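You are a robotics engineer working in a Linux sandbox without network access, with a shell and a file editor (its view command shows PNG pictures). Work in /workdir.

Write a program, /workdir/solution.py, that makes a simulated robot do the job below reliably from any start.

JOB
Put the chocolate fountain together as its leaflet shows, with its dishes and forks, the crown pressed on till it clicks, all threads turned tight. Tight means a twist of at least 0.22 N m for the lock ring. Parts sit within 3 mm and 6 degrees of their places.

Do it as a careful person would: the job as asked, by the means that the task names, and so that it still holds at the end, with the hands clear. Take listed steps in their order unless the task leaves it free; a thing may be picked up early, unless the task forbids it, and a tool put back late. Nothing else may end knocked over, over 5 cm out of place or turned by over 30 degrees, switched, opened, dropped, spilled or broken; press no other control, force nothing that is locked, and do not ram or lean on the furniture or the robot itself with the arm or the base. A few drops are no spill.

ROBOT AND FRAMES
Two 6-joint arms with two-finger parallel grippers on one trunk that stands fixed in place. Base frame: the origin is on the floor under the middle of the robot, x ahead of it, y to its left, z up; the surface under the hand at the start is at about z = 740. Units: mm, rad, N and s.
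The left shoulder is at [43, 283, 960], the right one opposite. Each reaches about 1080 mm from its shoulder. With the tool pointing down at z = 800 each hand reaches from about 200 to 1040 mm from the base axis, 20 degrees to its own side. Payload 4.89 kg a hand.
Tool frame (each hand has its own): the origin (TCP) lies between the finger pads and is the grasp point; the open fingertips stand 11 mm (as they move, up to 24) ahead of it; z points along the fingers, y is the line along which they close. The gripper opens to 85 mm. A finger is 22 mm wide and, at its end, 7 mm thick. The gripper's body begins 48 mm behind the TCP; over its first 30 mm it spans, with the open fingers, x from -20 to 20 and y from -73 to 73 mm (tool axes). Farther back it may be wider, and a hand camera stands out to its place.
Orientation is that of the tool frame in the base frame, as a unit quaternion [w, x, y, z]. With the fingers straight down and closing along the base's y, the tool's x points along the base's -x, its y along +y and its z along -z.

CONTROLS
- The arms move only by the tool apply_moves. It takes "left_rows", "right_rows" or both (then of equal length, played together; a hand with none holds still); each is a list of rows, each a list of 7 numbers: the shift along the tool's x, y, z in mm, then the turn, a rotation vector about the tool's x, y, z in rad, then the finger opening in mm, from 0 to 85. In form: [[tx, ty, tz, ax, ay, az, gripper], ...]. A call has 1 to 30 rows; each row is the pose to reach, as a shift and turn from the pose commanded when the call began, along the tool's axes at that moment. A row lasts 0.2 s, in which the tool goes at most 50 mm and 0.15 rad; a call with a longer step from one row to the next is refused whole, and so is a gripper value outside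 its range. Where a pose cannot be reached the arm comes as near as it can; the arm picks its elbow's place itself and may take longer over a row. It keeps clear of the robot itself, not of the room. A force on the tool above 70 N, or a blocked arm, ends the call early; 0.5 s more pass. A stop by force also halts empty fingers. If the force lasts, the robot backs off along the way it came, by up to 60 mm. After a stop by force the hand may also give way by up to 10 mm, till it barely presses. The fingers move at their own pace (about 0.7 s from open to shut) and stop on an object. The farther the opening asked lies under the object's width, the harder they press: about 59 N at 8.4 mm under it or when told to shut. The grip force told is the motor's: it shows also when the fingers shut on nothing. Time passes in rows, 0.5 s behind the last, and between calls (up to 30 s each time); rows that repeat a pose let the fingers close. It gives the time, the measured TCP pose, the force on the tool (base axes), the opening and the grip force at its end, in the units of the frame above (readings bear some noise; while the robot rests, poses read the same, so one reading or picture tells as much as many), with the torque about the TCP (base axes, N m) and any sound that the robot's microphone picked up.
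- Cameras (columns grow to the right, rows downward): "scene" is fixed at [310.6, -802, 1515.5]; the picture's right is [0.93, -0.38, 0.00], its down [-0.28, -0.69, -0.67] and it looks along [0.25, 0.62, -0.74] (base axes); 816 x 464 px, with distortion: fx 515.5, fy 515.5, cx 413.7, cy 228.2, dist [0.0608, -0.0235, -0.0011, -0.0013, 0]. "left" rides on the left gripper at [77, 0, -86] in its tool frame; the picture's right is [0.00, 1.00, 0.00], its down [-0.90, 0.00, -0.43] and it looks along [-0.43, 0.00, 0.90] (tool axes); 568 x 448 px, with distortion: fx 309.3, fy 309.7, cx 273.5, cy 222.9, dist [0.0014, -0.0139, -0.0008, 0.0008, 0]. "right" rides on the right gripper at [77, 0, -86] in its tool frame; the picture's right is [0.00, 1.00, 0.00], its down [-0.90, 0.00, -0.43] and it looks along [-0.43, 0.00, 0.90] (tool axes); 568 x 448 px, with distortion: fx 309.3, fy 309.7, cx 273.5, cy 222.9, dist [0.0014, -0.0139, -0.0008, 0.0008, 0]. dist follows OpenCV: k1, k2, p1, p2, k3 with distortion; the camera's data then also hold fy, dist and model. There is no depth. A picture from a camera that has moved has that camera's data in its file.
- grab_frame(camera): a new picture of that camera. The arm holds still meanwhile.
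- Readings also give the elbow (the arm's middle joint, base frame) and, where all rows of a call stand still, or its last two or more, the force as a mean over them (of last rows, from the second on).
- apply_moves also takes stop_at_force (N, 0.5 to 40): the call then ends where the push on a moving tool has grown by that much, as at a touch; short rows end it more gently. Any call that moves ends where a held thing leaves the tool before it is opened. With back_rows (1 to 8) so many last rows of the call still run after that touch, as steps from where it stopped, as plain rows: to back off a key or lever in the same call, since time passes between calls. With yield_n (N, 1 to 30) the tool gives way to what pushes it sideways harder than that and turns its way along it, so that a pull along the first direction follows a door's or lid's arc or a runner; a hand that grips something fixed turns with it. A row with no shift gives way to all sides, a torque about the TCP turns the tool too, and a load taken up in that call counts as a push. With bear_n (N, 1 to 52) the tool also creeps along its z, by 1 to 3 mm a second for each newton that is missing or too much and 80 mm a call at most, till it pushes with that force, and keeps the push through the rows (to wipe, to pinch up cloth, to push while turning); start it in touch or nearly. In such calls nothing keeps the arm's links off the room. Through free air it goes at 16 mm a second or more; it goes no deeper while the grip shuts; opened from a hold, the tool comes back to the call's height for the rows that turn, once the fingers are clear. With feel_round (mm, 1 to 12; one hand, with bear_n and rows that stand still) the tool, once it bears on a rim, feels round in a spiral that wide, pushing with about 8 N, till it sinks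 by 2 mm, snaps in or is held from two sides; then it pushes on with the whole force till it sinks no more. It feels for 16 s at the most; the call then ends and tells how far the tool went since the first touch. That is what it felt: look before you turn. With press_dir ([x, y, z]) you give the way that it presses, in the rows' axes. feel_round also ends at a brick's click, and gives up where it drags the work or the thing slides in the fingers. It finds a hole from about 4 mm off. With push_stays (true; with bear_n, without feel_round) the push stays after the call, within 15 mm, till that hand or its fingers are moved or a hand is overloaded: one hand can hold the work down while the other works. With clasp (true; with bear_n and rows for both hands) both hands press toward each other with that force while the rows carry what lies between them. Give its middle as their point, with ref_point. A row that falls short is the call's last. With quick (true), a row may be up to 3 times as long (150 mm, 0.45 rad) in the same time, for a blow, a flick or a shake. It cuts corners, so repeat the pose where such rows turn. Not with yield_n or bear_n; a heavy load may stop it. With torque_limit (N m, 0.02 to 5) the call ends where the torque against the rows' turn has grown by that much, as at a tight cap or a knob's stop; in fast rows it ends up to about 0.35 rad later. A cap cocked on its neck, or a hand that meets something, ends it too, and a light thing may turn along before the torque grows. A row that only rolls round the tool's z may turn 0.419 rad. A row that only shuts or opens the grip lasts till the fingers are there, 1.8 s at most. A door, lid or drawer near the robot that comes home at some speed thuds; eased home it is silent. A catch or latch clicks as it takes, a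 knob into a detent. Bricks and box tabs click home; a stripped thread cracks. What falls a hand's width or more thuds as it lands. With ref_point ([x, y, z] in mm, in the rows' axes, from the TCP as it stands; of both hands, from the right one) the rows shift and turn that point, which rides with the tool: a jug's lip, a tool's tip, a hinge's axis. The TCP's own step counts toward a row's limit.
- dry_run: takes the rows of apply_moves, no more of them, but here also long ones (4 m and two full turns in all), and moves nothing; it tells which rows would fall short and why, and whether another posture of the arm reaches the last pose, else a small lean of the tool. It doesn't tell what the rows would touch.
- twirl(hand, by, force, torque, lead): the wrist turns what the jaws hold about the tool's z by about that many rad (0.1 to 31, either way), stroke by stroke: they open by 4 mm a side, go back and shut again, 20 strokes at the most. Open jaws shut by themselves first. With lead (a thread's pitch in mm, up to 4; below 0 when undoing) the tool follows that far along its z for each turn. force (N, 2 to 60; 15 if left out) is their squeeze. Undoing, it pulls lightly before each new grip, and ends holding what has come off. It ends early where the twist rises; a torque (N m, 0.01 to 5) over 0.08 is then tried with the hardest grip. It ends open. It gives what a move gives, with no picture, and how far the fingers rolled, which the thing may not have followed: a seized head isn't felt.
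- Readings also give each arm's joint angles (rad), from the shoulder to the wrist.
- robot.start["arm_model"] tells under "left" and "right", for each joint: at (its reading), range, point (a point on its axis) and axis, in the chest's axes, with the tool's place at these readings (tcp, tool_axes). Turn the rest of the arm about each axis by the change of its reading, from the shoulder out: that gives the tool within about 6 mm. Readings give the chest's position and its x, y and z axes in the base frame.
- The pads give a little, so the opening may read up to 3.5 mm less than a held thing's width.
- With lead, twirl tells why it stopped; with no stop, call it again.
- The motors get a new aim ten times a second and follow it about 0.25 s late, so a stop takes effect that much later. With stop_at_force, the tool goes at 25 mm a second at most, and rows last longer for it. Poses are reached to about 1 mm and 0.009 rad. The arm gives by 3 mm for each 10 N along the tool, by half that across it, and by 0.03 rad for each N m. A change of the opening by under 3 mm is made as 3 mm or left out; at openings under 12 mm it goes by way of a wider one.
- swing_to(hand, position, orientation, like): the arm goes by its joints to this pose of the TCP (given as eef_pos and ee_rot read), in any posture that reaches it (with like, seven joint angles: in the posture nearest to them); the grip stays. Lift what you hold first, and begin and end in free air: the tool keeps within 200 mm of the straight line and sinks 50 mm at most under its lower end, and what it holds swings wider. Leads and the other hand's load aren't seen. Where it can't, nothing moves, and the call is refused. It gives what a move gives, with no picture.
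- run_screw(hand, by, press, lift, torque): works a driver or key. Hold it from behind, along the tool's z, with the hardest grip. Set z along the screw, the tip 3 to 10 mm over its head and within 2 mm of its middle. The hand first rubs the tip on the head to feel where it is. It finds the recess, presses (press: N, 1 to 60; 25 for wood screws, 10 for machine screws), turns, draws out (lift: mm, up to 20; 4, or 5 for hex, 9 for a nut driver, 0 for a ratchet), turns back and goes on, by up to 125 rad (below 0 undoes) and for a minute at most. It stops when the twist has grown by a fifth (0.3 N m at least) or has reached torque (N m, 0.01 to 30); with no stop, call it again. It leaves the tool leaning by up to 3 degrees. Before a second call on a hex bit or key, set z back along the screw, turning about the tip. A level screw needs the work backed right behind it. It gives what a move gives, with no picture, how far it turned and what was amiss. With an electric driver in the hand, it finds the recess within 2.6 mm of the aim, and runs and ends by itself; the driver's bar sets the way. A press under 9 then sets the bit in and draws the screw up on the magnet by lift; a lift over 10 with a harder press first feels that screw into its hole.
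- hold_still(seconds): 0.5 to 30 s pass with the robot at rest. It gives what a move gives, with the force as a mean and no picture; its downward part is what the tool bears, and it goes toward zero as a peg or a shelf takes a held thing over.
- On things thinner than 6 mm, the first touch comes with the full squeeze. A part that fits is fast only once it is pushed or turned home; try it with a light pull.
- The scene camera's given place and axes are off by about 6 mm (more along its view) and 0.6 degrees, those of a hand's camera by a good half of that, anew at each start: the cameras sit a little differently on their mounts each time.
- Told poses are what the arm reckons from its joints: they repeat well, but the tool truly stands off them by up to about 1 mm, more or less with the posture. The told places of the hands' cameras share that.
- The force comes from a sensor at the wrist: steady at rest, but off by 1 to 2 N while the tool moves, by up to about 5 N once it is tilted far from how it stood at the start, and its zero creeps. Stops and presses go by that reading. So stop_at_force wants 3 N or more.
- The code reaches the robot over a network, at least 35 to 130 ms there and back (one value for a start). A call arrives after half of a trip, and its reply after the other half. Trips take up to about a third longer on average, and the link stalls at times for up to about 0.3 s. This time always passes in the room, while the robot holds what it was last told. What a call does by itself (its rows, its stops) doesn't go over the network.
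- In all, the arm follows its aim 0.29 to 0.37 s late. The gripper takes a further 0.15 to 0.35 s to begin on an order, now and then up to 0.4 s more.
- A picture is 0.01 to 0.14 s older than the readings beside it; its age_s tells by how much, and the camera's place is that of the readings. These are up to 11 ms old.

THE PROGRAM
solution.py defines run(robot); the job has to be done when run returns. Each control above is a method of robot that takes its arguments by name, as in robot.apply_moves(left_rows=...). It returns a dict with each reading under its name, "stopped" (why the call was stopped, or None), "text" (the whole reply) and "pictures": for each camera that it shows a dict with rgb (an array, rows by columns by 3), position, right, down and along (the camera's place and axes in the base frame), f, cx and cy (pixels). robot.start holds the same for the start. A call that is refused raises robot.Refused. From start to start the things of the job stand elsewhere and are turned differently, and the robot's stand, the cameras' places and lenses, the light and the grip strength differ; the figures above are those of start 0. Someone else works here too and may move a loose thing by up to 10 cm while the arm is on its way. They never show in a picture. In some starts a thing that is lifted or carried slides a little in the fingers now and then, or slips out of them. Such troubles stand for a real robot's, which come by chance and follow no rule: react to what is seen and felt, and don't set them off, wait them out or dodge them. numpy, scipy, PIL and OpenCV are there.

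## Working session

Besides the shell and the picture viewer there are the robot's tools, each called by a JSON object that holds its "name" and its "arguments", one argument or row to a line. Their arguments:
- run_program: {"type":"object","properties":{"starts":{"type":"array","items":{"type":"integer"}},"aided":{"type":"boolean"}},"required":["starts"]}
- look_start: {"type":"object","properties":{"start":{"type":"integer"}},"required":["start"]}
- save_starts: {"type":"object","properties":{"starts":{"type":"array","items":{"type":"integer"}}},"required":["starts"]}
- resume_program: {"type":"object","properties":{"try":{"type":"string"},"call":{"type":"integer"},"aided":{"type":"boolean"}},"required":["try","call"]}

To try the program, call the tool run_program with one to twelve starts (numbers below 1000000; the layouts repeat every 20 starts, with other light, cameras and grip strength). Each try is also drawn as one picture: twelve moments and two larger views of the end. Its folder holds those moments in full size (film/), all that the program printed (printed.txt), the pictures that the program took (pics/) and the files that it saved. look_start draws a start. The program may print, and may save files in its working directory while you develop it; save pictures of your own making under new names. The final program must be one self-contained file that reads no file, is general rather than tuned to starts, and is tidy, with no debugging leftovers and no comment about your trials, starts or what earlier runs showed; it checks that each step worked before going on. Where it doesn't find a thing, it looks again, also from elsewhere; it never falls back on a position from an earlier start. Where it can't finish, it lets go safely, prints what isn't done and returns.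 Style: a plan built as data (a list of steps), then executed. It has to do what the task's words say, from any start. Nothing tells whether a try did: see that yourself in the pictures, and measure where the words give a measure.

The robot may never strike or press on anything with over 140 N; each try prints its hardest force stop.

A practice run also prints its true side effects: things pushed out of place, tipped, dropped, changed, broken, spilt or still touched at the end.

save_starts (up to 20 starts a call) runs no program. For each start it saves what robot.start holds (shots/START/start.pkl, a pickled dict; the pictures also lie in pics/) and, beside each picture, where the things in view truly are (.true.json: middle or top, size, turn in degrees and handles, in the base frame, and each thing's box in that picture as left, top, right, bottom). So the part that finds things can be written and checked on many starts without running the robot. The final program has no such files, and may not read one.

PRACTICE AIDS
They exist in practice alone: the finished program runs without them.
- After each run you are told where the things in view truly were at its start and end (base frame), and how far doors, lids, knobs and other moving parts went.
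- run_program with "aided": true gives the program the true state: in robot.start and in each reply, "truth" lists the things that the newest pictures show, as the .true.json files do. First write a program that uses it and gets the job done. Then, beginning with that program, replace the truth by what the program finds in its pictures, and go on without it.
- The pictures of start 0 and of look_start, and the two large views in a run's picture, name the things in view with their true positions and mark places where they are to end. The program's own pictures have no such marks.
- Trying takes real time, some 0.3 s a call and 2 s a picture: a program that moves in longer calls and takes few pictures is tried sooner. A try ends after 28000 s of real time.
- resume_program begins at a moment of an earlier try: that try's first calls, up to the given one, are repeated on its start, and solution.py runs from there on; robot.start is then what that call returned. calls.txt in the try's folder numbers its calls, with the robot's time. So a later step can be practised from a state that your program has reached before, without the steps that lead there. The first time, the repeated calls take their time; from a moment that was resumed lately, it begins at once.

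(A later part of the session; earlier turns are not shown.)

```bash
cd /workdir && cat src/d_arm.py
```

```text
# ---------------------------------------------------------------- the arms

WRIST = np.array([0, 0, -242.0])  # in the tool frame
TRUNK = np.array([160, 200, 800])  # its upper front corner


class Setback(Exception):
    """Something went otherwise than planned; the step has to look anew (round place) and try again."""

    def __init__(self, message, place=None):
        super().__init__(message)
        self.place = place


class Impasse(Exception):
    """The job can't go on."""


def gripper_balls(opening):
    """The hand as balls (x, y, z, radius) in the tool frame, and how many of them are the pads."""
    groups = []
    for box, half in gripper_boxes(opening):
        radius = half.min()
        grid = [np.linspace(radius - h, h - radius, int(np.ceil((h - radius) / radius - 0.2)) + 1) for h in half]
        centres = box.outer(list(itertools.product(*grid)))
        groups.append(np.c_[centres, np.full(len(centres), radius)])
    housing = [(0, 0, z, 42) for z in range(-120, -300, -30)]
    camera = [(82, 0, -97, 26), (50, 0, -105, 22), (-42, 0, -100, 24)]
    return np.vstack(groups + [housing, camera]), sum(map(len, groups[:4]))


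def attitude_angles(R):
    """Yaw, pitch and roll of tool axes; the inverse of attitude."""
    flipped = R @ attitude(0)
    yaw = np.arctan2(flipped[1, 0] - flipped[0, 1], flipped[0, 0] + flipped[1, 1])
    swing = turn_vector(turn(-UP * yaw) @ flipped)
    return np.array([yaw, -swing[1], swing[0]])


def between(start, goal, step, twist=0.14):
    """Poses on the straight way from start (left out) to goal."""
    shift, swing = goal.p - start.p, turn_vector(goal.R @ start.R.T)
    count = max(1, int(np.ceil(max(length(shift) / step, length(swing) / twist))))
    return [Pose(start.p + shift * k / count, turn(swing * k / count) @ start.R) for k in range(1, count + 1)]


class Arm:
    """One arm with its gripper and camera."""

    def __init__(self, robot, side):
        self.robot, self.side, self.sign = robot, side, 1 if side == 'left' else -1
        self.shoulder = np.array(robot.start['chest position']) + [60, 420 * self.sign, 0]
        self.other_shoulder = np.array(robot.start['chest position']) + [140, -310 * self.sign, 0]  # when parked
        self.home = Pose([420, 520 * self.sign, 1100], attitude(0))
        self.opening = 85.0
        self.held = None  # the Thing in the fingers, its pose in the tool frame
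        self.clicked = False  # whether a snap was heard since the last grasp
        self.retreat = None  # the pose to go back to while the hand is among things
        self.missed = []  # where the wrist would have been in poses that it fell short of
        self.read(robot.start)
        self.aim, self.readings = self.tool, 3
        self.mount = Mount(self.tool.inverse() @ told_pose(robot.start['pictures'][side]))

    def read(self, reply):
        w, x, y, z = reply[self.side + '_ee_rot']
        self.tool = Pose(reply[self.side + '_eef_pos'], Rotation.from_quat([x, y, z, w]).as_matrix())
        self.width = reply[self.side + '_width']

    def follow(self, reply, aim):
        """Keeps track of the commanded pose, from which the rows count; aim is None if it is unknown."""
        self.read(reply)
        known = aim is not None and length(self.tool.p - aim.p) < 3
        aim = aim or self.aim
        self.readings = self.readings + 1 if known else 1
        swing = turn_vector(self.tool.R @ aim.R.T)
        share = 1 if length(swing) > 0.02 else min(1 / self.readings, 0.2)
        self.aim = Pose(aim.p + (self.tool.p - aim.p) / self.readings, turn(swing * share) @ aim.R)

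    def play(self, poses, **options):
        """Moves through the poses; tells whether the call was stopped by a touch or by a slide."""
        for first in range(0, len(poses), 30):
            batch = poses[first:first + 30]
            steps = [self.aim.inverse() @ pose for pose in batch]
            rows = np.array([[*step.p, *turn_vector(step.R), self.opening] for step in steps])
            reply = self.robot.apply_moves(**{self.side + '_rows': rows.tolist()}, **options)
            self.follow(reply, None if reply['stopped'] or 'bear_n' in options else batch[-1])
            self.clicked |= 'snap' in reply['text']
            said(self, reply, options)  #dev
            if self.lost_load():
                source = self.held.source.middle
                raise Setback(f'the {self.held.shape.name} slipped out of the fingers', (source + 2 * self.tool.p) / 3)
            if reply['stopped']:
                if not options and 'left the tool' not in reply['stopped']:
                    raise Setback(f'a move was stopped: {reply["stopped"]}', self.tool.p)
                return True
            if 'out of reach' in reply['text'] and length(self.tool.outer(WRIST) - poses[-1].outer(WRIST)) > 4:
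                self.missed.append(poses[-1].outer(WRIST))
                break
        return False

    def lost_load(self):
        return self.held and self.width < self.opening + (5 if self.opening else 1.6)

    def glide(self, goal, step=20):
        if all(self.play(between(self.aim, goal, step)) for _ in range(4)):
            raise Setback('the arm keeps being stopped')

    def back_out(self, goal):
        """Leaves a narrow place for the open."""
        self.retreat = goal
        self.glide(goal, step=12)
        self.retreat = None

    def creep(self, goal, force=8):
        """Goes slowly toward goal, till it gets there or touches something."""
        return self.play(between(self.aim, goal, 4, 0.02), stop_at_force=force)

    def bear_down(self, force, **options):
        self.play([self.aim] * 3, bear_n=force, press_dir=(-UP @ self.aim.R).tolist(), **options)

    def spread(self):
        """Has the fingers open wide during the next move, unless they hold something."""
        self.opening = self.opening if self.held else 85.0

    def set_fingers(self, opening):
        self.opening = float(np.clip(opening, 0, 85))
        self.play([self.aim] * 2)

    def look(self):
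        reply = self.robot.grab_frame(camera=self.side)
        view = View(reply['pictures'][self.side], self.tool.p, self.width, self.mount)
        lag = told_pose(reply['pictures'][self.side]).p - view.tool.outer([76.8, 0, -85.5]); self.lags = getattr(self, 'lags', []) + [lag]  #dev
        note('TOOLDIFF', lag - np.median(self.lags, 0)) if length(lag - np.median(self.lags, 0)) > 1 else None  #dev
        self.tool = view.tool
        shot(self, view, reply)  #dev
        return view

    def misgiving(self, poses):
        """A cost for each tool pose that needs the wrist near to where it has failed to get."""
        wrists = np.array([pose.outer(WRIST) for pose in poses])
        return sum(3 * np.exp(-(length(wrists - place) / 40) ** 2) for place in self.missed)

    def posture(self, places, axes):
        """For tool poses: the arm's spare reach, its last joint's angle, and balls round its links."""
        along = axes[:, :, 2]
        wrist = places + axes @ WRIST
        out = wrist - self.shoulder
        heading = np.arctan2(out[:, 1], out[:, 0]) + self.sign * np.arcsin(134 / np.maximum(length(out[:, :2]), 135))
        side = np.c_[-np.sin(heading), np.cos(heading), 0 * heading]
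        ahead = unit(np.cross(along, side))
        bend = wrist - 100 * ahead
        forearm_end = bend + 134 * self.sign * side
        span = forearm_end - self.shoulder
        stretch = np.clip(length(span), 100, 816)[:, None]
        part = (stretch ** 2 + 425 ** 2 - 392 ** 2) / (2 * stretch)
        elbow = self.shoulder + unit(span) * part + np.cross(unit(span), side) * np.sqrt(425 ** 2 - part ** 2)
        spare = np.min([812 - length(span), length(span) - 170, length(out[:, :2]) - 260,
                        np.minimum(bend, wrist)[:, 0] - 90, length(np.maximum(np.abs(bend) - TRUNK, 0)) - 60,
                        length(wrist - self.other_shoulder) - 170, length(bend - self.other_shoulder) - 170,
                        (0.92 - np.abs((along * side).sum(1))) * 400], 0)
        roll = np.arctan2((ahead * axes[:, :, 1]).sum(1), -(ahead * axes[:, :, 0]).sum(1))
        links = [(bend - 25 * ahead, wrist, 4), (forearm_end + 25 * self.sign * side, bend, 5),
                 (elbow, forearm_end, 10)]
        return spare, roll, np.concatenate([np.linspace(a, b, n, axis=1) for a, b, n in links], 1)

    def balls(self, poses, opening, load=None):
        """For tool poses: centres and radii of balls round hand, load and arm, pads first; and posture."""
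        hand, pads = gripper_balls(opening)
        if load:
            hull = load.pose.outer(load.shape.hull[::max(1, len(load.shape.hull) // 150)])
            hand = np.vstack([hand, np.c_[hull, np.zeros(len(hull))]])
        places, axes = np.array([pose.p for pose in poses]), np.array([pose.R for pose in poses])
        spare, roll, links = self.posture(places, axes)
        centres = np.concatenate([places[:, None] + hand[:, :3] @ axes.transpose(0, 2, 1), links], 1)
        return centres, np.r_[hand[:, 3], np.full(links.shape[1], 47.0)], pads, spare, roll


# ---------------------------------------------------------------- choosing poses and ways

ROLL_LIMIT = 2.9
AMPLE = FAR - 12


class Plane:
    """Everything beyond a plane, as an obstacle: the table top or the wall."""

    def __init__(self, normal, offset):
        self.normal, self.offset = np.array(normal, float), offset

    def distance(self, points):
        return points @ self.normal - self.offset


def gaps(obstacle, centres, radii):
    """The free room between each ball and an obstacle, up to AMPLE. Large balls are probed near their skin."""
    distance, large = obstacle.distance(centres), radii > 12
    probes = np.vstack([np.eye(3), -np.eye(3)]) * (radii[large] - 12)[:, None, None]
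    room = np.where(distance < FAR - 1, distance - radii, AMPLE)
    skin = obstacle.distance(centres[..., large, None, :] + probes).min(-1) - 12
    room[..., large] = np.minimum(room[..., large], skin)
    return np.minimum(room, AMPLE)


def crowding(room, scale):
    """A cost that is 1 in touch and nil with ample room."""
    return np.exp(-room / scale) - np.exp(-AMPLE / scale)


def strain(arm, poses, rise, opening, obstacles, target=None, load=None):
    """How ill each pose, and the way straight down to it from rise above, suits the arm.

    Under 1 is easy; inf is out of reach or in collision. The pads may come close to the target.
    """
    cost = np.array([0.0 if pose.axis[2] < -0.38 else np.inf for pose in poses])
    for lift in sorted({rise, min(rise, 15), *np.arange(0, rise, 30)}, reverse=True):
        live = np.flatnonzero(np.isfinite(cost))
        if not len(live):
            break
        raised = [poses[i] + UP * lift for i in live]
        centres, radii, pads, spare, roll = arm.balls(raised, opening, load)
        here = np.where((spare > 0) & (np.abs(roll) < ROLL_LIMIT), 2 * np.exp(-np.abs(spare) / 25)
                        + np.exp((np.abs(roll) - ROLL_LIMIT) * 4) + 0.03 * np.abs(roll), np.inf)
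        able = np.isfinite(here)
        for obstacle in obstacles:
            room = gaps(obstacle, centres[able], radii)
            tips, rest = room[:, :pads].min(1), room[:, pads:].min(1)
            if obstacle is target:
                here[able] += 10 * crowding(rest, 2.5) + 10 * crowding(tips, 1)
            elif isinstance(obstacle, Cloud):
                here[able] += 10 * crowding(np.minimum(tips, rest), 8)
            else:
                here[able] += np.where(rest > 1, 10 * crowding(rest, 7), np.inf)
                if not isinstance(obstacle, Plane):
                    here[able] += np.where(tips > 0, 5 * crowding(tips, 2.5), np.inf)
        cost[live] = np.maximum(cost[live], here + arm.misgiving(raised))
    return cost


def route(start, goal, stops, swing):
    """Poses from start by way of the stops to goal; the tool turns between the first and last stop."""
    places = np.array([start.p, *stops, goal.p])
    legs = length(np.diff(places[1:-1], axis=0)) + 1
    shares = np.r_[0, 0, np.cumsum(legs) / legs.sum(), 1]
    angles, poses = attitude_angles(start.R), []
    for a, b, low, high in zip(places, places[1:], shares, shares[1:]):
        count = int(np.ceil(max(length(b - a) / 35, np.abs(swing).sum() * (high - low) / 0.14)))
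        poses += [Pose(a + (b - a) * k, attitude(*(angles + swing * (low + (high - low) * k))))
                  for k in np.arange(1, count + 1) / max(count, 1)]
    return poses or [goal]


def find_way(arm, goal, obstacles, margin=22):
    """The shortest of some simple ways to goal that keeps the margin, else the one with most room."""
    def room(poses):
        centres, radii, _, spare, roll = arm.balls(poses, arm.width, arm.held)
        if spare.min() < least_spare or np.abs(np.diff(roll)).max(initial=0) > 1:
            return np.full(len(obstacles), -np.inf)
        return np.array([gaps(obstacle, centres, radii).min() for obstacle in obstacles])

    start = arm.aim
    least_spare = min(0, arm.balls([start, goal], arm.width)[3].min() - 1)
    wanted = np.minimum(margin, np.minimum(room([start]), room([goal])) - 1.5)
    short = attitude_angles(goal.R) - attitude_angles(start.R)
    short[0] = wrap(short[0])
    swings = [short, short - [np.copysign(2 * np.pi, short[0]), 0, 0]]
    ways = []
    for top in max(start.p[2], goal.p[2]) + np.array([0, 40, 80, 130, 190, 260]):
        for z0, z1 in itertools.product({start.p[2], top}, {goal.p[2], top}):
            first, last = np.r_[start.p[:2], z0], np.r_[goal.p[:2], z1]
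            ways.append([first, last])
            ways += [[first, np.r_[(first + last)[:2] / 2 + 130 * np.array([np.cos(a), np.sin(a)]), top], last]
                     for a in circle(6)]
    ways.sort(key=lambda stops: length(np.diff([start.p, *stops, goal.p], axis=0)).sum() + 60 * len(stops))
    best = (-np.inf, None)
    for stops, swing in itertools.product(ways, swings):
        poses = route(start, goal, stops, swing)
        free = room([start] + poses)
        best = max(best, (free[free < wanted].min(initial=margin), poses), key=lambda entry: entry[0])
        if best[0] >= margin:
            break
    note('way', round(best[0], 1), len(best[1] or [])) if best[0] < 20 else None  #dev
    if best[0] < 4:
        raise Setback('there is no free way for the arm')
    return best[1]


def steer(arm, goal, obstacles):
    """Moves the arm by a free way to goal."""
    for _ in range(3):
        arm.play(find_way(arm, goal, obstacles))
        if length(arm.tool.p - goal.p) < 3:
            return
    raise Setback('the arm fell short of its goal')


def pinch(point, yaw, pitch, depth, width):
    """The tool pose whose pads, shut to width, lie round a point and reach depth below it."""
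    slope, side = np.tan(abs(pitch)) + 1e-6, 1 if pitch >= 0 else -1
    behind = depth * slope
    ahead = min(depth / slope, 22 / np.cos(pitch) - behind)
    corner = point - UP * depth - side * (ahead - behind) / 2 * np.array([np.cos(yaw), np.sin(yaw), 0])
    R = attitude(yaw, pitch)
    return Pose(corner - R @ [11 * side, 0, fingertip(width)], R)


def grips(thing):
    """Ways to take a part, as (cost, tool poses); the poses of a way differ by a turn about its axis.

    A part that lies is best taken with the hand leant halfway toward its top, the camera uppermost.
    An overturned tier is taken across its dome's edge, as its collar is out of reach.
    """
    part, pose = thing.shape, thing.pose
    low, high = part.band
    if pose.lean > (1.6 if part in TIERS else 0.6) and part is not BASIN:
        holds, yaws = [(0, (low + high) / 2), (2, part.height / 2)], [pose.heading]
        width = 2 * part.radius if part in TIERS else part.width
        if pose.lean > 2.7:
            holds, yaws = [(0, part.height / 3)], pose.heading + circle(24)
        elif part in TIERS:
            holds = [(0, 1)]
        elif part in (AUGER, TOWER):
            holds.append((2.5, 18))
        for (cost, height), flip, back in itertools.product(holds, (0, 1), (0.785, 0.6, 0.95, 0.3, 1.15, 0, -0.4)):
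            point = pose.outer(UP * height)
            depth = min(point[2] - TABLE - 1.2, 9)
            yield cost + 2 * abs(back - 0.785) + 2 * flip, [
                pinch(point, yaw + flip * np.pi, back if flip else -back, depth, width) for yaw in yaws]
        return
    if part is BASIN:
        tools = []
        for side in (-1, 1):
            R = attitude(0, 0, -0.4 * side)
            tools.append((0, Pose(np.array([0, 66 * side, low]) - R[:, 2] * fingertip(part.width), R)))
    else:
        point, depth = UP * (low + high) / 2, (high - low) / 2
        tools = [(1.5 * abs(pitch) + 0.3 * (pitch < 0), pinch(point, 0, pitch, depth, part.width))
                 for pitch in (0, 0.25, 0.45, 0.6, 0.75, 0.9, 1.05, -0.3, -0.55, -0.75, -0.95)]
    upright = Pose(pose.p, righting(pose.axis).T)
    for cost, tool in tools:
        yield cost, [upright @ Pose(R=turn(UP * yaw)) @ tool for yaw in circle(24)]


def righting(axis):
    """The least turn that sets an axis upright."""
    return turn(unit(np.cross(axis + [1e-6, 0, 0], UP)) * np.arccos(np.clip(axis[2], -1, 1)))


def clamped(thing, tool):
    """The thing as a load in the tool frame, where the pads push it as they shut on it."""
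    pose = tool.inverse() @ thing.pose
    if thing.shape is not BASIN:
        spot = UP * pose.inner([0, 0, 12])[2]
        R = turn(np.cross(pose.axis, unit(pose.axis * [1, 0, 1]))) @ pose.R
        pose = Pose(pose.outer(spot) * [1, 0, 1] - R @ spot, R)
    return Thing(thing.shape, pose, thing)


def span(load):
    """How wide a load is between the pads."""
    part = load.shape
    x, y, z = load.pose.outer(part.hull).T
    covered = (np.abs(x) < 11) & (np.abs(z - fingertip(part.width) + 19) < 19)
    return 2 * np.abs(y[covered]).max() if part is not BASIN and covered.any() else part.width


def carrying(tool, load, place, spin=0.0, tilt=0.0):
    """The pose, turned by spin from the nearest to tool, that holds the load upright with its foot at place.

    With tilt, the load leans by that much, to the side that brings the fingers down.
    """
    R = turn(UP * spin) @ righting(tool.R @ load.pose.axis) @ tool.R
    R = turn(unit(np.cross(UP, R[:, 2])) * tilt) @ R
    return Pose(place - R @ load.pose.p, R)
```

```bash
cd /workdir && cat src/e_job.py | head -340
```

```text
# ---------------------------------------------------------------- the job

SEEN = 0.2  # the merit from which a thing counts as seen
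SURE = 0.28  # the same for a thing that may lie in any way, or is easily mistaken
HARD = 7  # the cost from which a pose is not used
FLAT = [8, 8, 0, 0, 0, 0.06]  # how a thing that stands on the table may be off
NUDGED = [2, 2, 0, 0, 0, 0.015]  # how the fountain may be off since it was last sighted


@dataclass(frozen=True)
class Seat:
    """Where a part belongs."""
    part: Part
    foot: tuple  # in the frame of the fountain's base
    entry: float  # from how far above that it has to come straight down
    proud: float = 0.0  # how much higher it may stay till it is turned or pressed home


class Job:
    """The robot, what it knows of the table, and what it can do there."""

    def __init__(self, robot):
        self.robot = robot
        self.arms = [Arm(robot, 'left'), Arm(robot, 'right')]
        self.base, self.leaflets, self.clutter = None, [], Cloud(np.zeros((0, 3)), 0)
        self.loose, self.fitted, self.begun = [], {}, []
        self.corners = np.array([[250.0, -700], [1200, 600]])  # of the part of the table that is searched
        self.surveyed = False
        self.trail = np.array([600.0, 0, TABLE])  # where a part was last sought

    # ------------------------------------------------------------ getting about

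    @property
    def floor(self):
        """The hands stay high till it is known what stands on the table."""
        return Plane(UP, TABLE if self.surveyed else TABLE + 170)

    @property
    def fountain(self):
        return [self.base, *self.fitted.values()] if self.base else []

    @property
    def things(self):
        return self.fountain + self.leaflets + self.loose

    @property
    def clicked(self):
        return any(arm.clicked for arm in self.arms)

    def obstacles(self, arm):
        other = self.arms[arm is self.arms[0]]
        parked = Cloud(other.balls([other.home], 85)[0][0], 50)
        return [self.floor, Plane([-1, 0, 0], -self.corners[1, 0]), self.clutter, parked, *self.things]

    def place_of(self, seat):
        return self.base.pose.outer(seat.foot)

    def travel(self, arm, goal):
        """Parks the other arm and brings this one to goal."""
        for other in self.arms:
            if other is not arm:
                self.park(other, other.home)
        steer(arm, goal, self.obstacles(arm))

    def park(self, arm, goal):
        if length(arm.aim.p - goal.p) > 10:
            arm.spread()
            steer(arm, goal, [self.floor, self.clutter, *self.things])

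    def look_at(self, point, distance, earlier=()):
        """A picture of a point from a free side, well apart from the earlier views."""
        choices = []
        for arm in self.arms:
            tools, costs = [], []
            for yaw, pitch in itertools.product(circle(12), (-0.2, 0.1, 0.4)):
                sight = attitude(yaw, pitch) @ [-0.43, 0, 0.9]
                eye = point - sight * distance
                hidden = not unhidden(point[None] - sight * 30, eye, lambda p: distance_to(self.things, p))[0]
                tools.append(Pose(eye - attitude(yaw, pitch) @ [77, 0, -86], attitude(yaw, pitch)))
                costs.append(length(tools[-1].p - arm.aim.p) / 600 + 5 * hidden
                             + sum(4 * np.exp(-length(eye - view.camera.p) / 120) for view in earlier))
            costs = costs + strain(arm, tools, 0, 85, [Plane(UP, TABLE + 150), *self.obstacles(arm)])
            choices.append((costs.min(), arm, tools[costs.argmin()]))
        cost, arm, tool = min(choices, key=lambda choice: choice[0])
        if not np.isfinite(cost):
            raise Setback('there is no free place to look from')
        arm.spread()
        self.travel(arm, tool)
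        return arm.look()

    def look_round(self, point, distance, earlier=(), count=2):
        views = []
        for _ in range(count):
            views.append(self.look_at(point, distance, [*earlier, *views]))
        return views

    # ------------------------------------------------------------ finding things

    def sweep(self, arm, again=0):
        """Pictures of the arm's half of the table from high above; from other places each time again."""
        outer, inner = (290, 20) if arm.side == 'left' else (-430, -130)
        views = []
        for x, y, pitch in ((450, outer, 0), (700, outer, 0.15), (700, inner, 0.15), (450, inner, 0)):
            yaw = (0, -0.6, 0.6)[again % 3]
            arm.spread()
            self.travel(arm, Pose([x - 30 * again, y + 130 * yaw, 1080], attitude(yaw, pitch + 0.05 * again)))
            views.append(arm.look())
        return views

    def find_base(self, views):
        rests = [Pose(R=turn(UP * yaw)) for yaw in circle(90)]
        found = search(BASE, rests, views, (330, -420), (980, 420), step=6, count=4)
        note('base', [round(f[0], 2) for f in found])  #dev
        return found[0][1] if found and found[0][0] > SEEN else None

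    def find_leaflets(self, views):
        rests = [Pose(R=turn(UP * yaw)) for yaw in np.arange(-0.35, 0.36, 0.035)]
        self.leaflets = []
        for score, thing in search(LEAFLET, rests, views, (600, -600), (1200, 1000), step=8):
            if score > SEEN and all(length(thing.pose.p - other.pose.p) > 380 for other in self.leaflets):
                self.leaflets.append(thing)
            note('leaflet', round(score, 2), thing.pose.p, thing in self.leaflets)  #dev

    def missing(self, part):
        return part.count - sum(thing.shape is part for thing in self.things)

    @property
    def lacking(self):
        return [part for part in PARTS if self.missing(part)]

    def find_parts(self, parts, views, corners, enough, any_way=True, perched=False):
        """Adds the missing parts that the pictures show with enough merit to the map; gives doubtful ones."""
        found, added, corners = [], [], np.clip(corners, *self.corners)
        for part in filter(self.missing, parts):
            rests = part.rests(part.tilts if any_way else part.tilts[:1])
            flat = search(part, rests, views, *corners, self.things, count=4 + 3 * self.missing(part))
            found += flat
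            if perched and sum(score > SURE for score, _ in flat) < self.missing(part):
                found += search_perched(part, views, *corners, self.things)
        found.sort(key=lambda entry: -entry[0])

        def wanted(thing):
            return (self.missing(thing.shape) and thing.middle[0] < self.corners[1, 0] - 20
                    and not any(overlap(thing, other) for other in added))

        for score, thing in found:
            if score > enough and wanted(thing):
                added.append(thing)
                self.loose.append(thing)
                note('found', thing.shape.name, round(score, 2), thing.middle, round(thing.pose.lean, 2), check=thing)  #dev
        return [thing for score, thing in found if score > SEEN / 2 and wanted(thing)]

    def inspect(self, doubtful, perched=False):
        """Looks closely at things that may be missing parts."""
        for thing in doubtful:
            if self.missing(thing.shape):
                note('inspect', thing.shape.name, thing.middle, round(thing.pose.lean, 2))  #dev
                views = self.look_round(thing.middle, 260, count=3)
                patch = around(thing.middle, thing.shape.reach + 30)
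                self.find_parts([thing.shape], views, patch, SEEN, perched=perched)

    def calibrate(self, arm, views):
        """Fits the arm's camera mount, and the base with it, to pictures of the base from all round."""
        for back, yaw, pitch in ((150, 0, 0.5), (0, 0, 0), (0, 1.9, 0), (0, -1.9, 0)):
            self.travel(arm, Pose(self.base.pose.p + [-back, 0, 210], attitude(yaw, pitch)))
            views.append(arm.look())
        fit([self.base], views, FLAT, reaches=(10, 8, 6, 4, 3, 2, 1.5, 1.5), calibrate=True)
        note('calibrated', match(self.base, views), self.base.pose.p, arm.mount.pose.p)  #dev
        if match(self.base, views[-4:])[0] < 0.4:
            self.base, arm.mount.pose = None, Pose()
            raise Setback('the base is not where it was seen')

    def survey(self, attempt):
        """Finds the base, calibrates both cameras on it, and finds everything else."""
        views = []
        for arm in self.arms:
            own = self.sweep(arm, attempt)
            self.base = self.base or self.find_base(own)
            if not self.base:
                raise Setback('the base is not in sight')
            self.find_leaflets(views + own)
            self.calibrate(arm, own)
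            views += own
        self.find_leaflets(views)
        self.corners[:, 0] = find_front(views), min((t.pose.p[0] for t in self.leaflets), default=970) + 195
        doubtful = self.find_parts(PARTS, views, self.corners, SEEN, any_way=False)
        self.clutter = find_clutter(views, self.things, *self.corners)
        self.inspect(doubtful[:4])
        self.comb(PARTS)
        self.surveyed = True

    def review(self, views, place, reach):
        """Strikes from the map the loose things round a place that the pictures show to be gone; gives them."""
        gone = []
        for thing in [thing for thing in self.loose if length((thing.middle - place)[:2]) < reach]:
            covers, probe = [other for other in self.things if other is not thing], Thing(thing.shape, thing.pose)
            fit([probe], views, [2, 2, 0, 0, 0, 0.03], covers=covers)
            quality, coverage = match(probe, views, covers)
            note('review', thing.shape.name, round(quality, 2), round(coverage, 2), probe.middle - thing.middle) if quality < 0.3 and coverage > 0.5 else None  #dev
            if coverage > 0.5 and quality < SEEN:
                self.loose.remove(thing)
                gone.append(thing)
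        return gone

    def hunt(self, place):
        """Brings the map up to date round a place, and seeks the missing parts there."""
        views, self.trail = [], np.r_[place[:2], TABLE + 20]
        for again in (False, True):
            if not again or self.lacking:
                views += self.look_round(self.trail, 380, views)
                self.review(views, place, 220)
                doubtful = self.find_parts(PARTS, views, around(place, 240), SURE, perched=again)
                self.inspect(doubtful[:3] if again else doubtful[:1], perched=again)

    def comb(self, parts):
        """Seeks these parts patch by patch all over the table, if they are missing."""
        (near, right), (far, left) = self.corners
        places = lattice(np.linspace(near + 110, far - 150, 3), np.linspace(right + 130, left - 130, 5), [TABLE + 20])
        for place in sorted(places.reshape(-1, 3), key=lambda place: length(place - self.trail)):
            if any(map(self.missing, parts)):
                self.inspect(self.find_parts(parts, self.look_round(place, 380), around(place, 180), SURE)[:1])
        for part in filter(self.missing, parts):
            raise Impasse(f'the {part.name} is nowhere to be seen')

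    def sight(self, thing, view):
        """Fits a loose thing to a close picture, and makes sure that it is still where it was."""
        self.loose.remove(thing)
        part, mark = thing.shape, thing.pose.outer(thing.shape.mark[1])
        guesses = [Thing(part, thing.pose @ Pose(R=turn(UP * spin))) for spin in circle(1 if part.round else 8)]
        for guess in guesses:
            settle(guess, [view], self.things, (5, 4, 3, 2, 1.5, 1.5))
        score, best = max(((merit(guess, [view], self.things), guess) for guess in guesses), key=lambda e: e[0])
        rests = part.rests([min(part.tilts, key=lambda tilt: abs(tilt - thing.pose.lean))])
        rivals = search(part, list(rests), [view], *around(mark, 30), self.things, step=2, count=3)
        note('sight', part.name, round(score, 2), best.middle - thing.middle, [(round(s, 2), t.middle - thing.middle) for s, t in rivals[:1]], show=(view, [best]), check=best)  #dev
        if rivals and rivals[0][0] > score + 0.04:
            score, best = rivals[0]
        ends = np.outer([0, part.height], UP)
        if score < 0.6 * SEEN or length(best.pose.outer(ends) - thing.pose.outer(ends)).max() > 7:
            raise Setback(f'the {part.name} is not where it was', mark)
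        thing.pose = best.pose
        self.loose.append(thing)

    def shift_fountain(self, motion):
        for thing in self.fountain:
            thing.pose = motion @ thing.pose

    def sight_fountain(self, view, covers=(), swivel=0.0):
        """Fits the fountain, which may have turned by swivel, to a picture. If it is gone, it is sought."""
        before, covers = self.base.pose, [*covers, *self.fountain]
        turns = [Pose(before.p, turn(UP * yaw)) @ Pose(-before.p) for yaw in np.arange(-swivel, swivel + 0.001, 0.015)]
        self.shift_fountain(likeliest(turns, self.base, view, covers)[0])
        fit(self.fountain, [view], NUDGED, covers=covers)
        quality, coverage = match(self.base, [view], covers)
        note('fountain', round(quality, 2), round(coverage, 2), self.base.pose.p - before.p, round(np.degrees(turn_vector(self.base.pose.R @ before.R.T)[2]), 1))  #dev
        if quality < 0.25 and coverage > 0.1:
            base = self.find_base(self.look_round(before.outer(UP * 230), 260, count=3))
            if not base:
                raise Setback('the base is not in sight')
            self.shift_fountain(base.pose @ self.base.pose.inverse())
            raise Setback('the fountain is not where it was')

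    def sight_load(self, arm, view):
        """Fits the held part to a picture, as it may have slid or swung in the fingers.

        A fork is seen edge on, so that its swing doesn't show; one that has moved far is taken anew.
        """
        part, start = arm.held.shape, view.tool @ arm.held.pose
        pads, doubt = view.tool @ Pose([0, 0, 12]), 0.003
        swings = [0] if part is FORK else np.arange(-0.36, 0.37, 0.03)
        slides = [pads @ Pose([x, 0, z], turn([0, swing, 0])) @ pads.inverse()
                  for x, z, swing in itertools.product(range(-12, 13, 2), range(-8, 17, 2), swings)]
        sway = (0.04, 0.03, 0.04) if part is BASIN else (0.012, 0 if part is FORK else 0.015, 0.012)
        found = []
        for slide in [Pose()] + likeliest(slides, Thing(part, start), view, doubt=doubt)[:4]:
            thing = Thing(part, slide @ start)
            fit([thing], [view], [1.5, 1, 1, *sway], view.tool.R)
            shift = length(thing.pose.outer(part.hull) - start.outer(part.hull)).max()
            found.append((match(thing, [view])[0] - doubt * shift + 0.02 * (not found), shift, thing))
        quality, shift, thing = max(found, key=lambda entry: entry[0])
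        note('load', [round(f[0], 2) for f in found], 'moved', (thing.pose.p - start.p) @ view.tool.R, np.degrees(turn_vector(thing.pose.R @ start.R.T) @ view.tool.R), show=(view, [thing, *self.fountain]), check=thing)  #dev
        if quality < SEEN or part is FORK and shift > 7:
            raise Setback(f'the {part.name} has shifted in the fingers')
        arm.held.pose = view.tool.inverse() @ thing.pose
        return thing

    # ------------------------------------------------------------ handling parts

    @staticmethod
    def gape(load):
        """The opening with which the fingers pass a load."""
        return min(span(load) + (30 if load.shape is BASIN else 14 if load.shape is FORK else 22), 85.0)

    @staticmethod
    def headroom(thing, tool):
        """How far over a grasp the fingertips are well clear of the thing."""
        top = thing.pose.outer(thing.shape.hull)[:, 2].max()
        return top + 30 - tool.outer([(x, y, 24) for x in (-11, 11) for y in (-20, 20)])[:, 2].min()

    def easiest(self, arm, load, tools, rise, costs):
        """Of some tool poses for setting down a load, the cost and the pose of the best."""
        obstacles = [obstacle for obstacle in self.obstacles(arm) if obstacle is not load.source]
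        costs = costs + strain(arm, tools, rise, self.gape(load), obstacles)
        return costs.min(), tools[costs.argmin()]

    def onto_seat(self, arm, tool, load, seat):
        """The best way to set a load on its seat."""
        tools = [carrying(tool, load, self.place_of(seat), spin) for spin in circle(24)]
        return self.easiest(arm, load, tools, seat.entry + 25, 0.05 * np.abs(wrap(circle(24))))

    def onto_table(self, arm, tool, load):
        """The best way to set a load on a free spot of the table, in its usual rest or the next to it."""
        spots = lattice(np.arange(self.corners[0, 0] + 100, 800, 25), range(-500, 400, 25), [TABLE]).reshape(-1, 3)
        others = [self.clutter.tree.data, *(t.pose.outer(t.shape.hull) for t in self.things if t is not load.source)]
        room = cKDTree(np.vstack(others) * [1, 1, 0] + UP * TABLE).query(spots)[0]
        spot = spots[np.argmax(np.minimum(room, 140) - 0.1 * length(spots - [600, 250 * arm.sign, TABLE]))]
        tools, costs = [], []
        for (rank, tilt), spin in itertools.product(enumerate(load.shape.tilts[:2]), circle(12)):
            trial = carrying(tool, load, spot, spin, tilt)
            pose = trial @ load.pose
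            foot = np.r_[pose.outer(load.shape.middle)[:2], pose.outer(load.shape.hull)[:, 2].min()]
            tools.append(trial + (spot - foot))
            costs.append(2 * rank + 0.5 * (1 - arm.sign * pose.axis[1]))
        return self.easiest(arm, load, tools, 60, costs)

    def choose(self, things, setting, limit=HARD):
        """The best of these things to take and set down so, as (arm, thing, index of the way, of the pose)."""
        best = (limit, None)
        for arm, thing in itertools.product(self.arms, things):
            extra = 0.4 * (length(arm.aim.p - arm.home.p) < 10) + max(0, -arm.sign * thing.middle[1]) / 300
            for way, (cost, tools) in enumerate(grips(thing)):
                if cost + extra >= best[0]:
                    continue
                rise, opening = self.headroom(thing, tools[0]), self.gape(clamped(thing, tools[0]))
                costs = strain(arm, tools, rise, opening, self.obstacles(arm), target=thing)
                tool, cost = tools[costs.argmin()], cost + extra + costs.min()
                if cost < best[0]:
                    cost += setting(arm, tool, clamped(thing, tool))[0]
                    best = min(best, (cost, (arm, thing, way, costs.argmin())), key=lambda entry: entry[0])
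        note('choice', round(best[0], 2), *(best[1] and (best[1][0].side, best[1][1].middle, attitude_angles(list(grips(best[1][1]))[best[1][2]][1][best[1][3]].R)) or ()))  #dev
```

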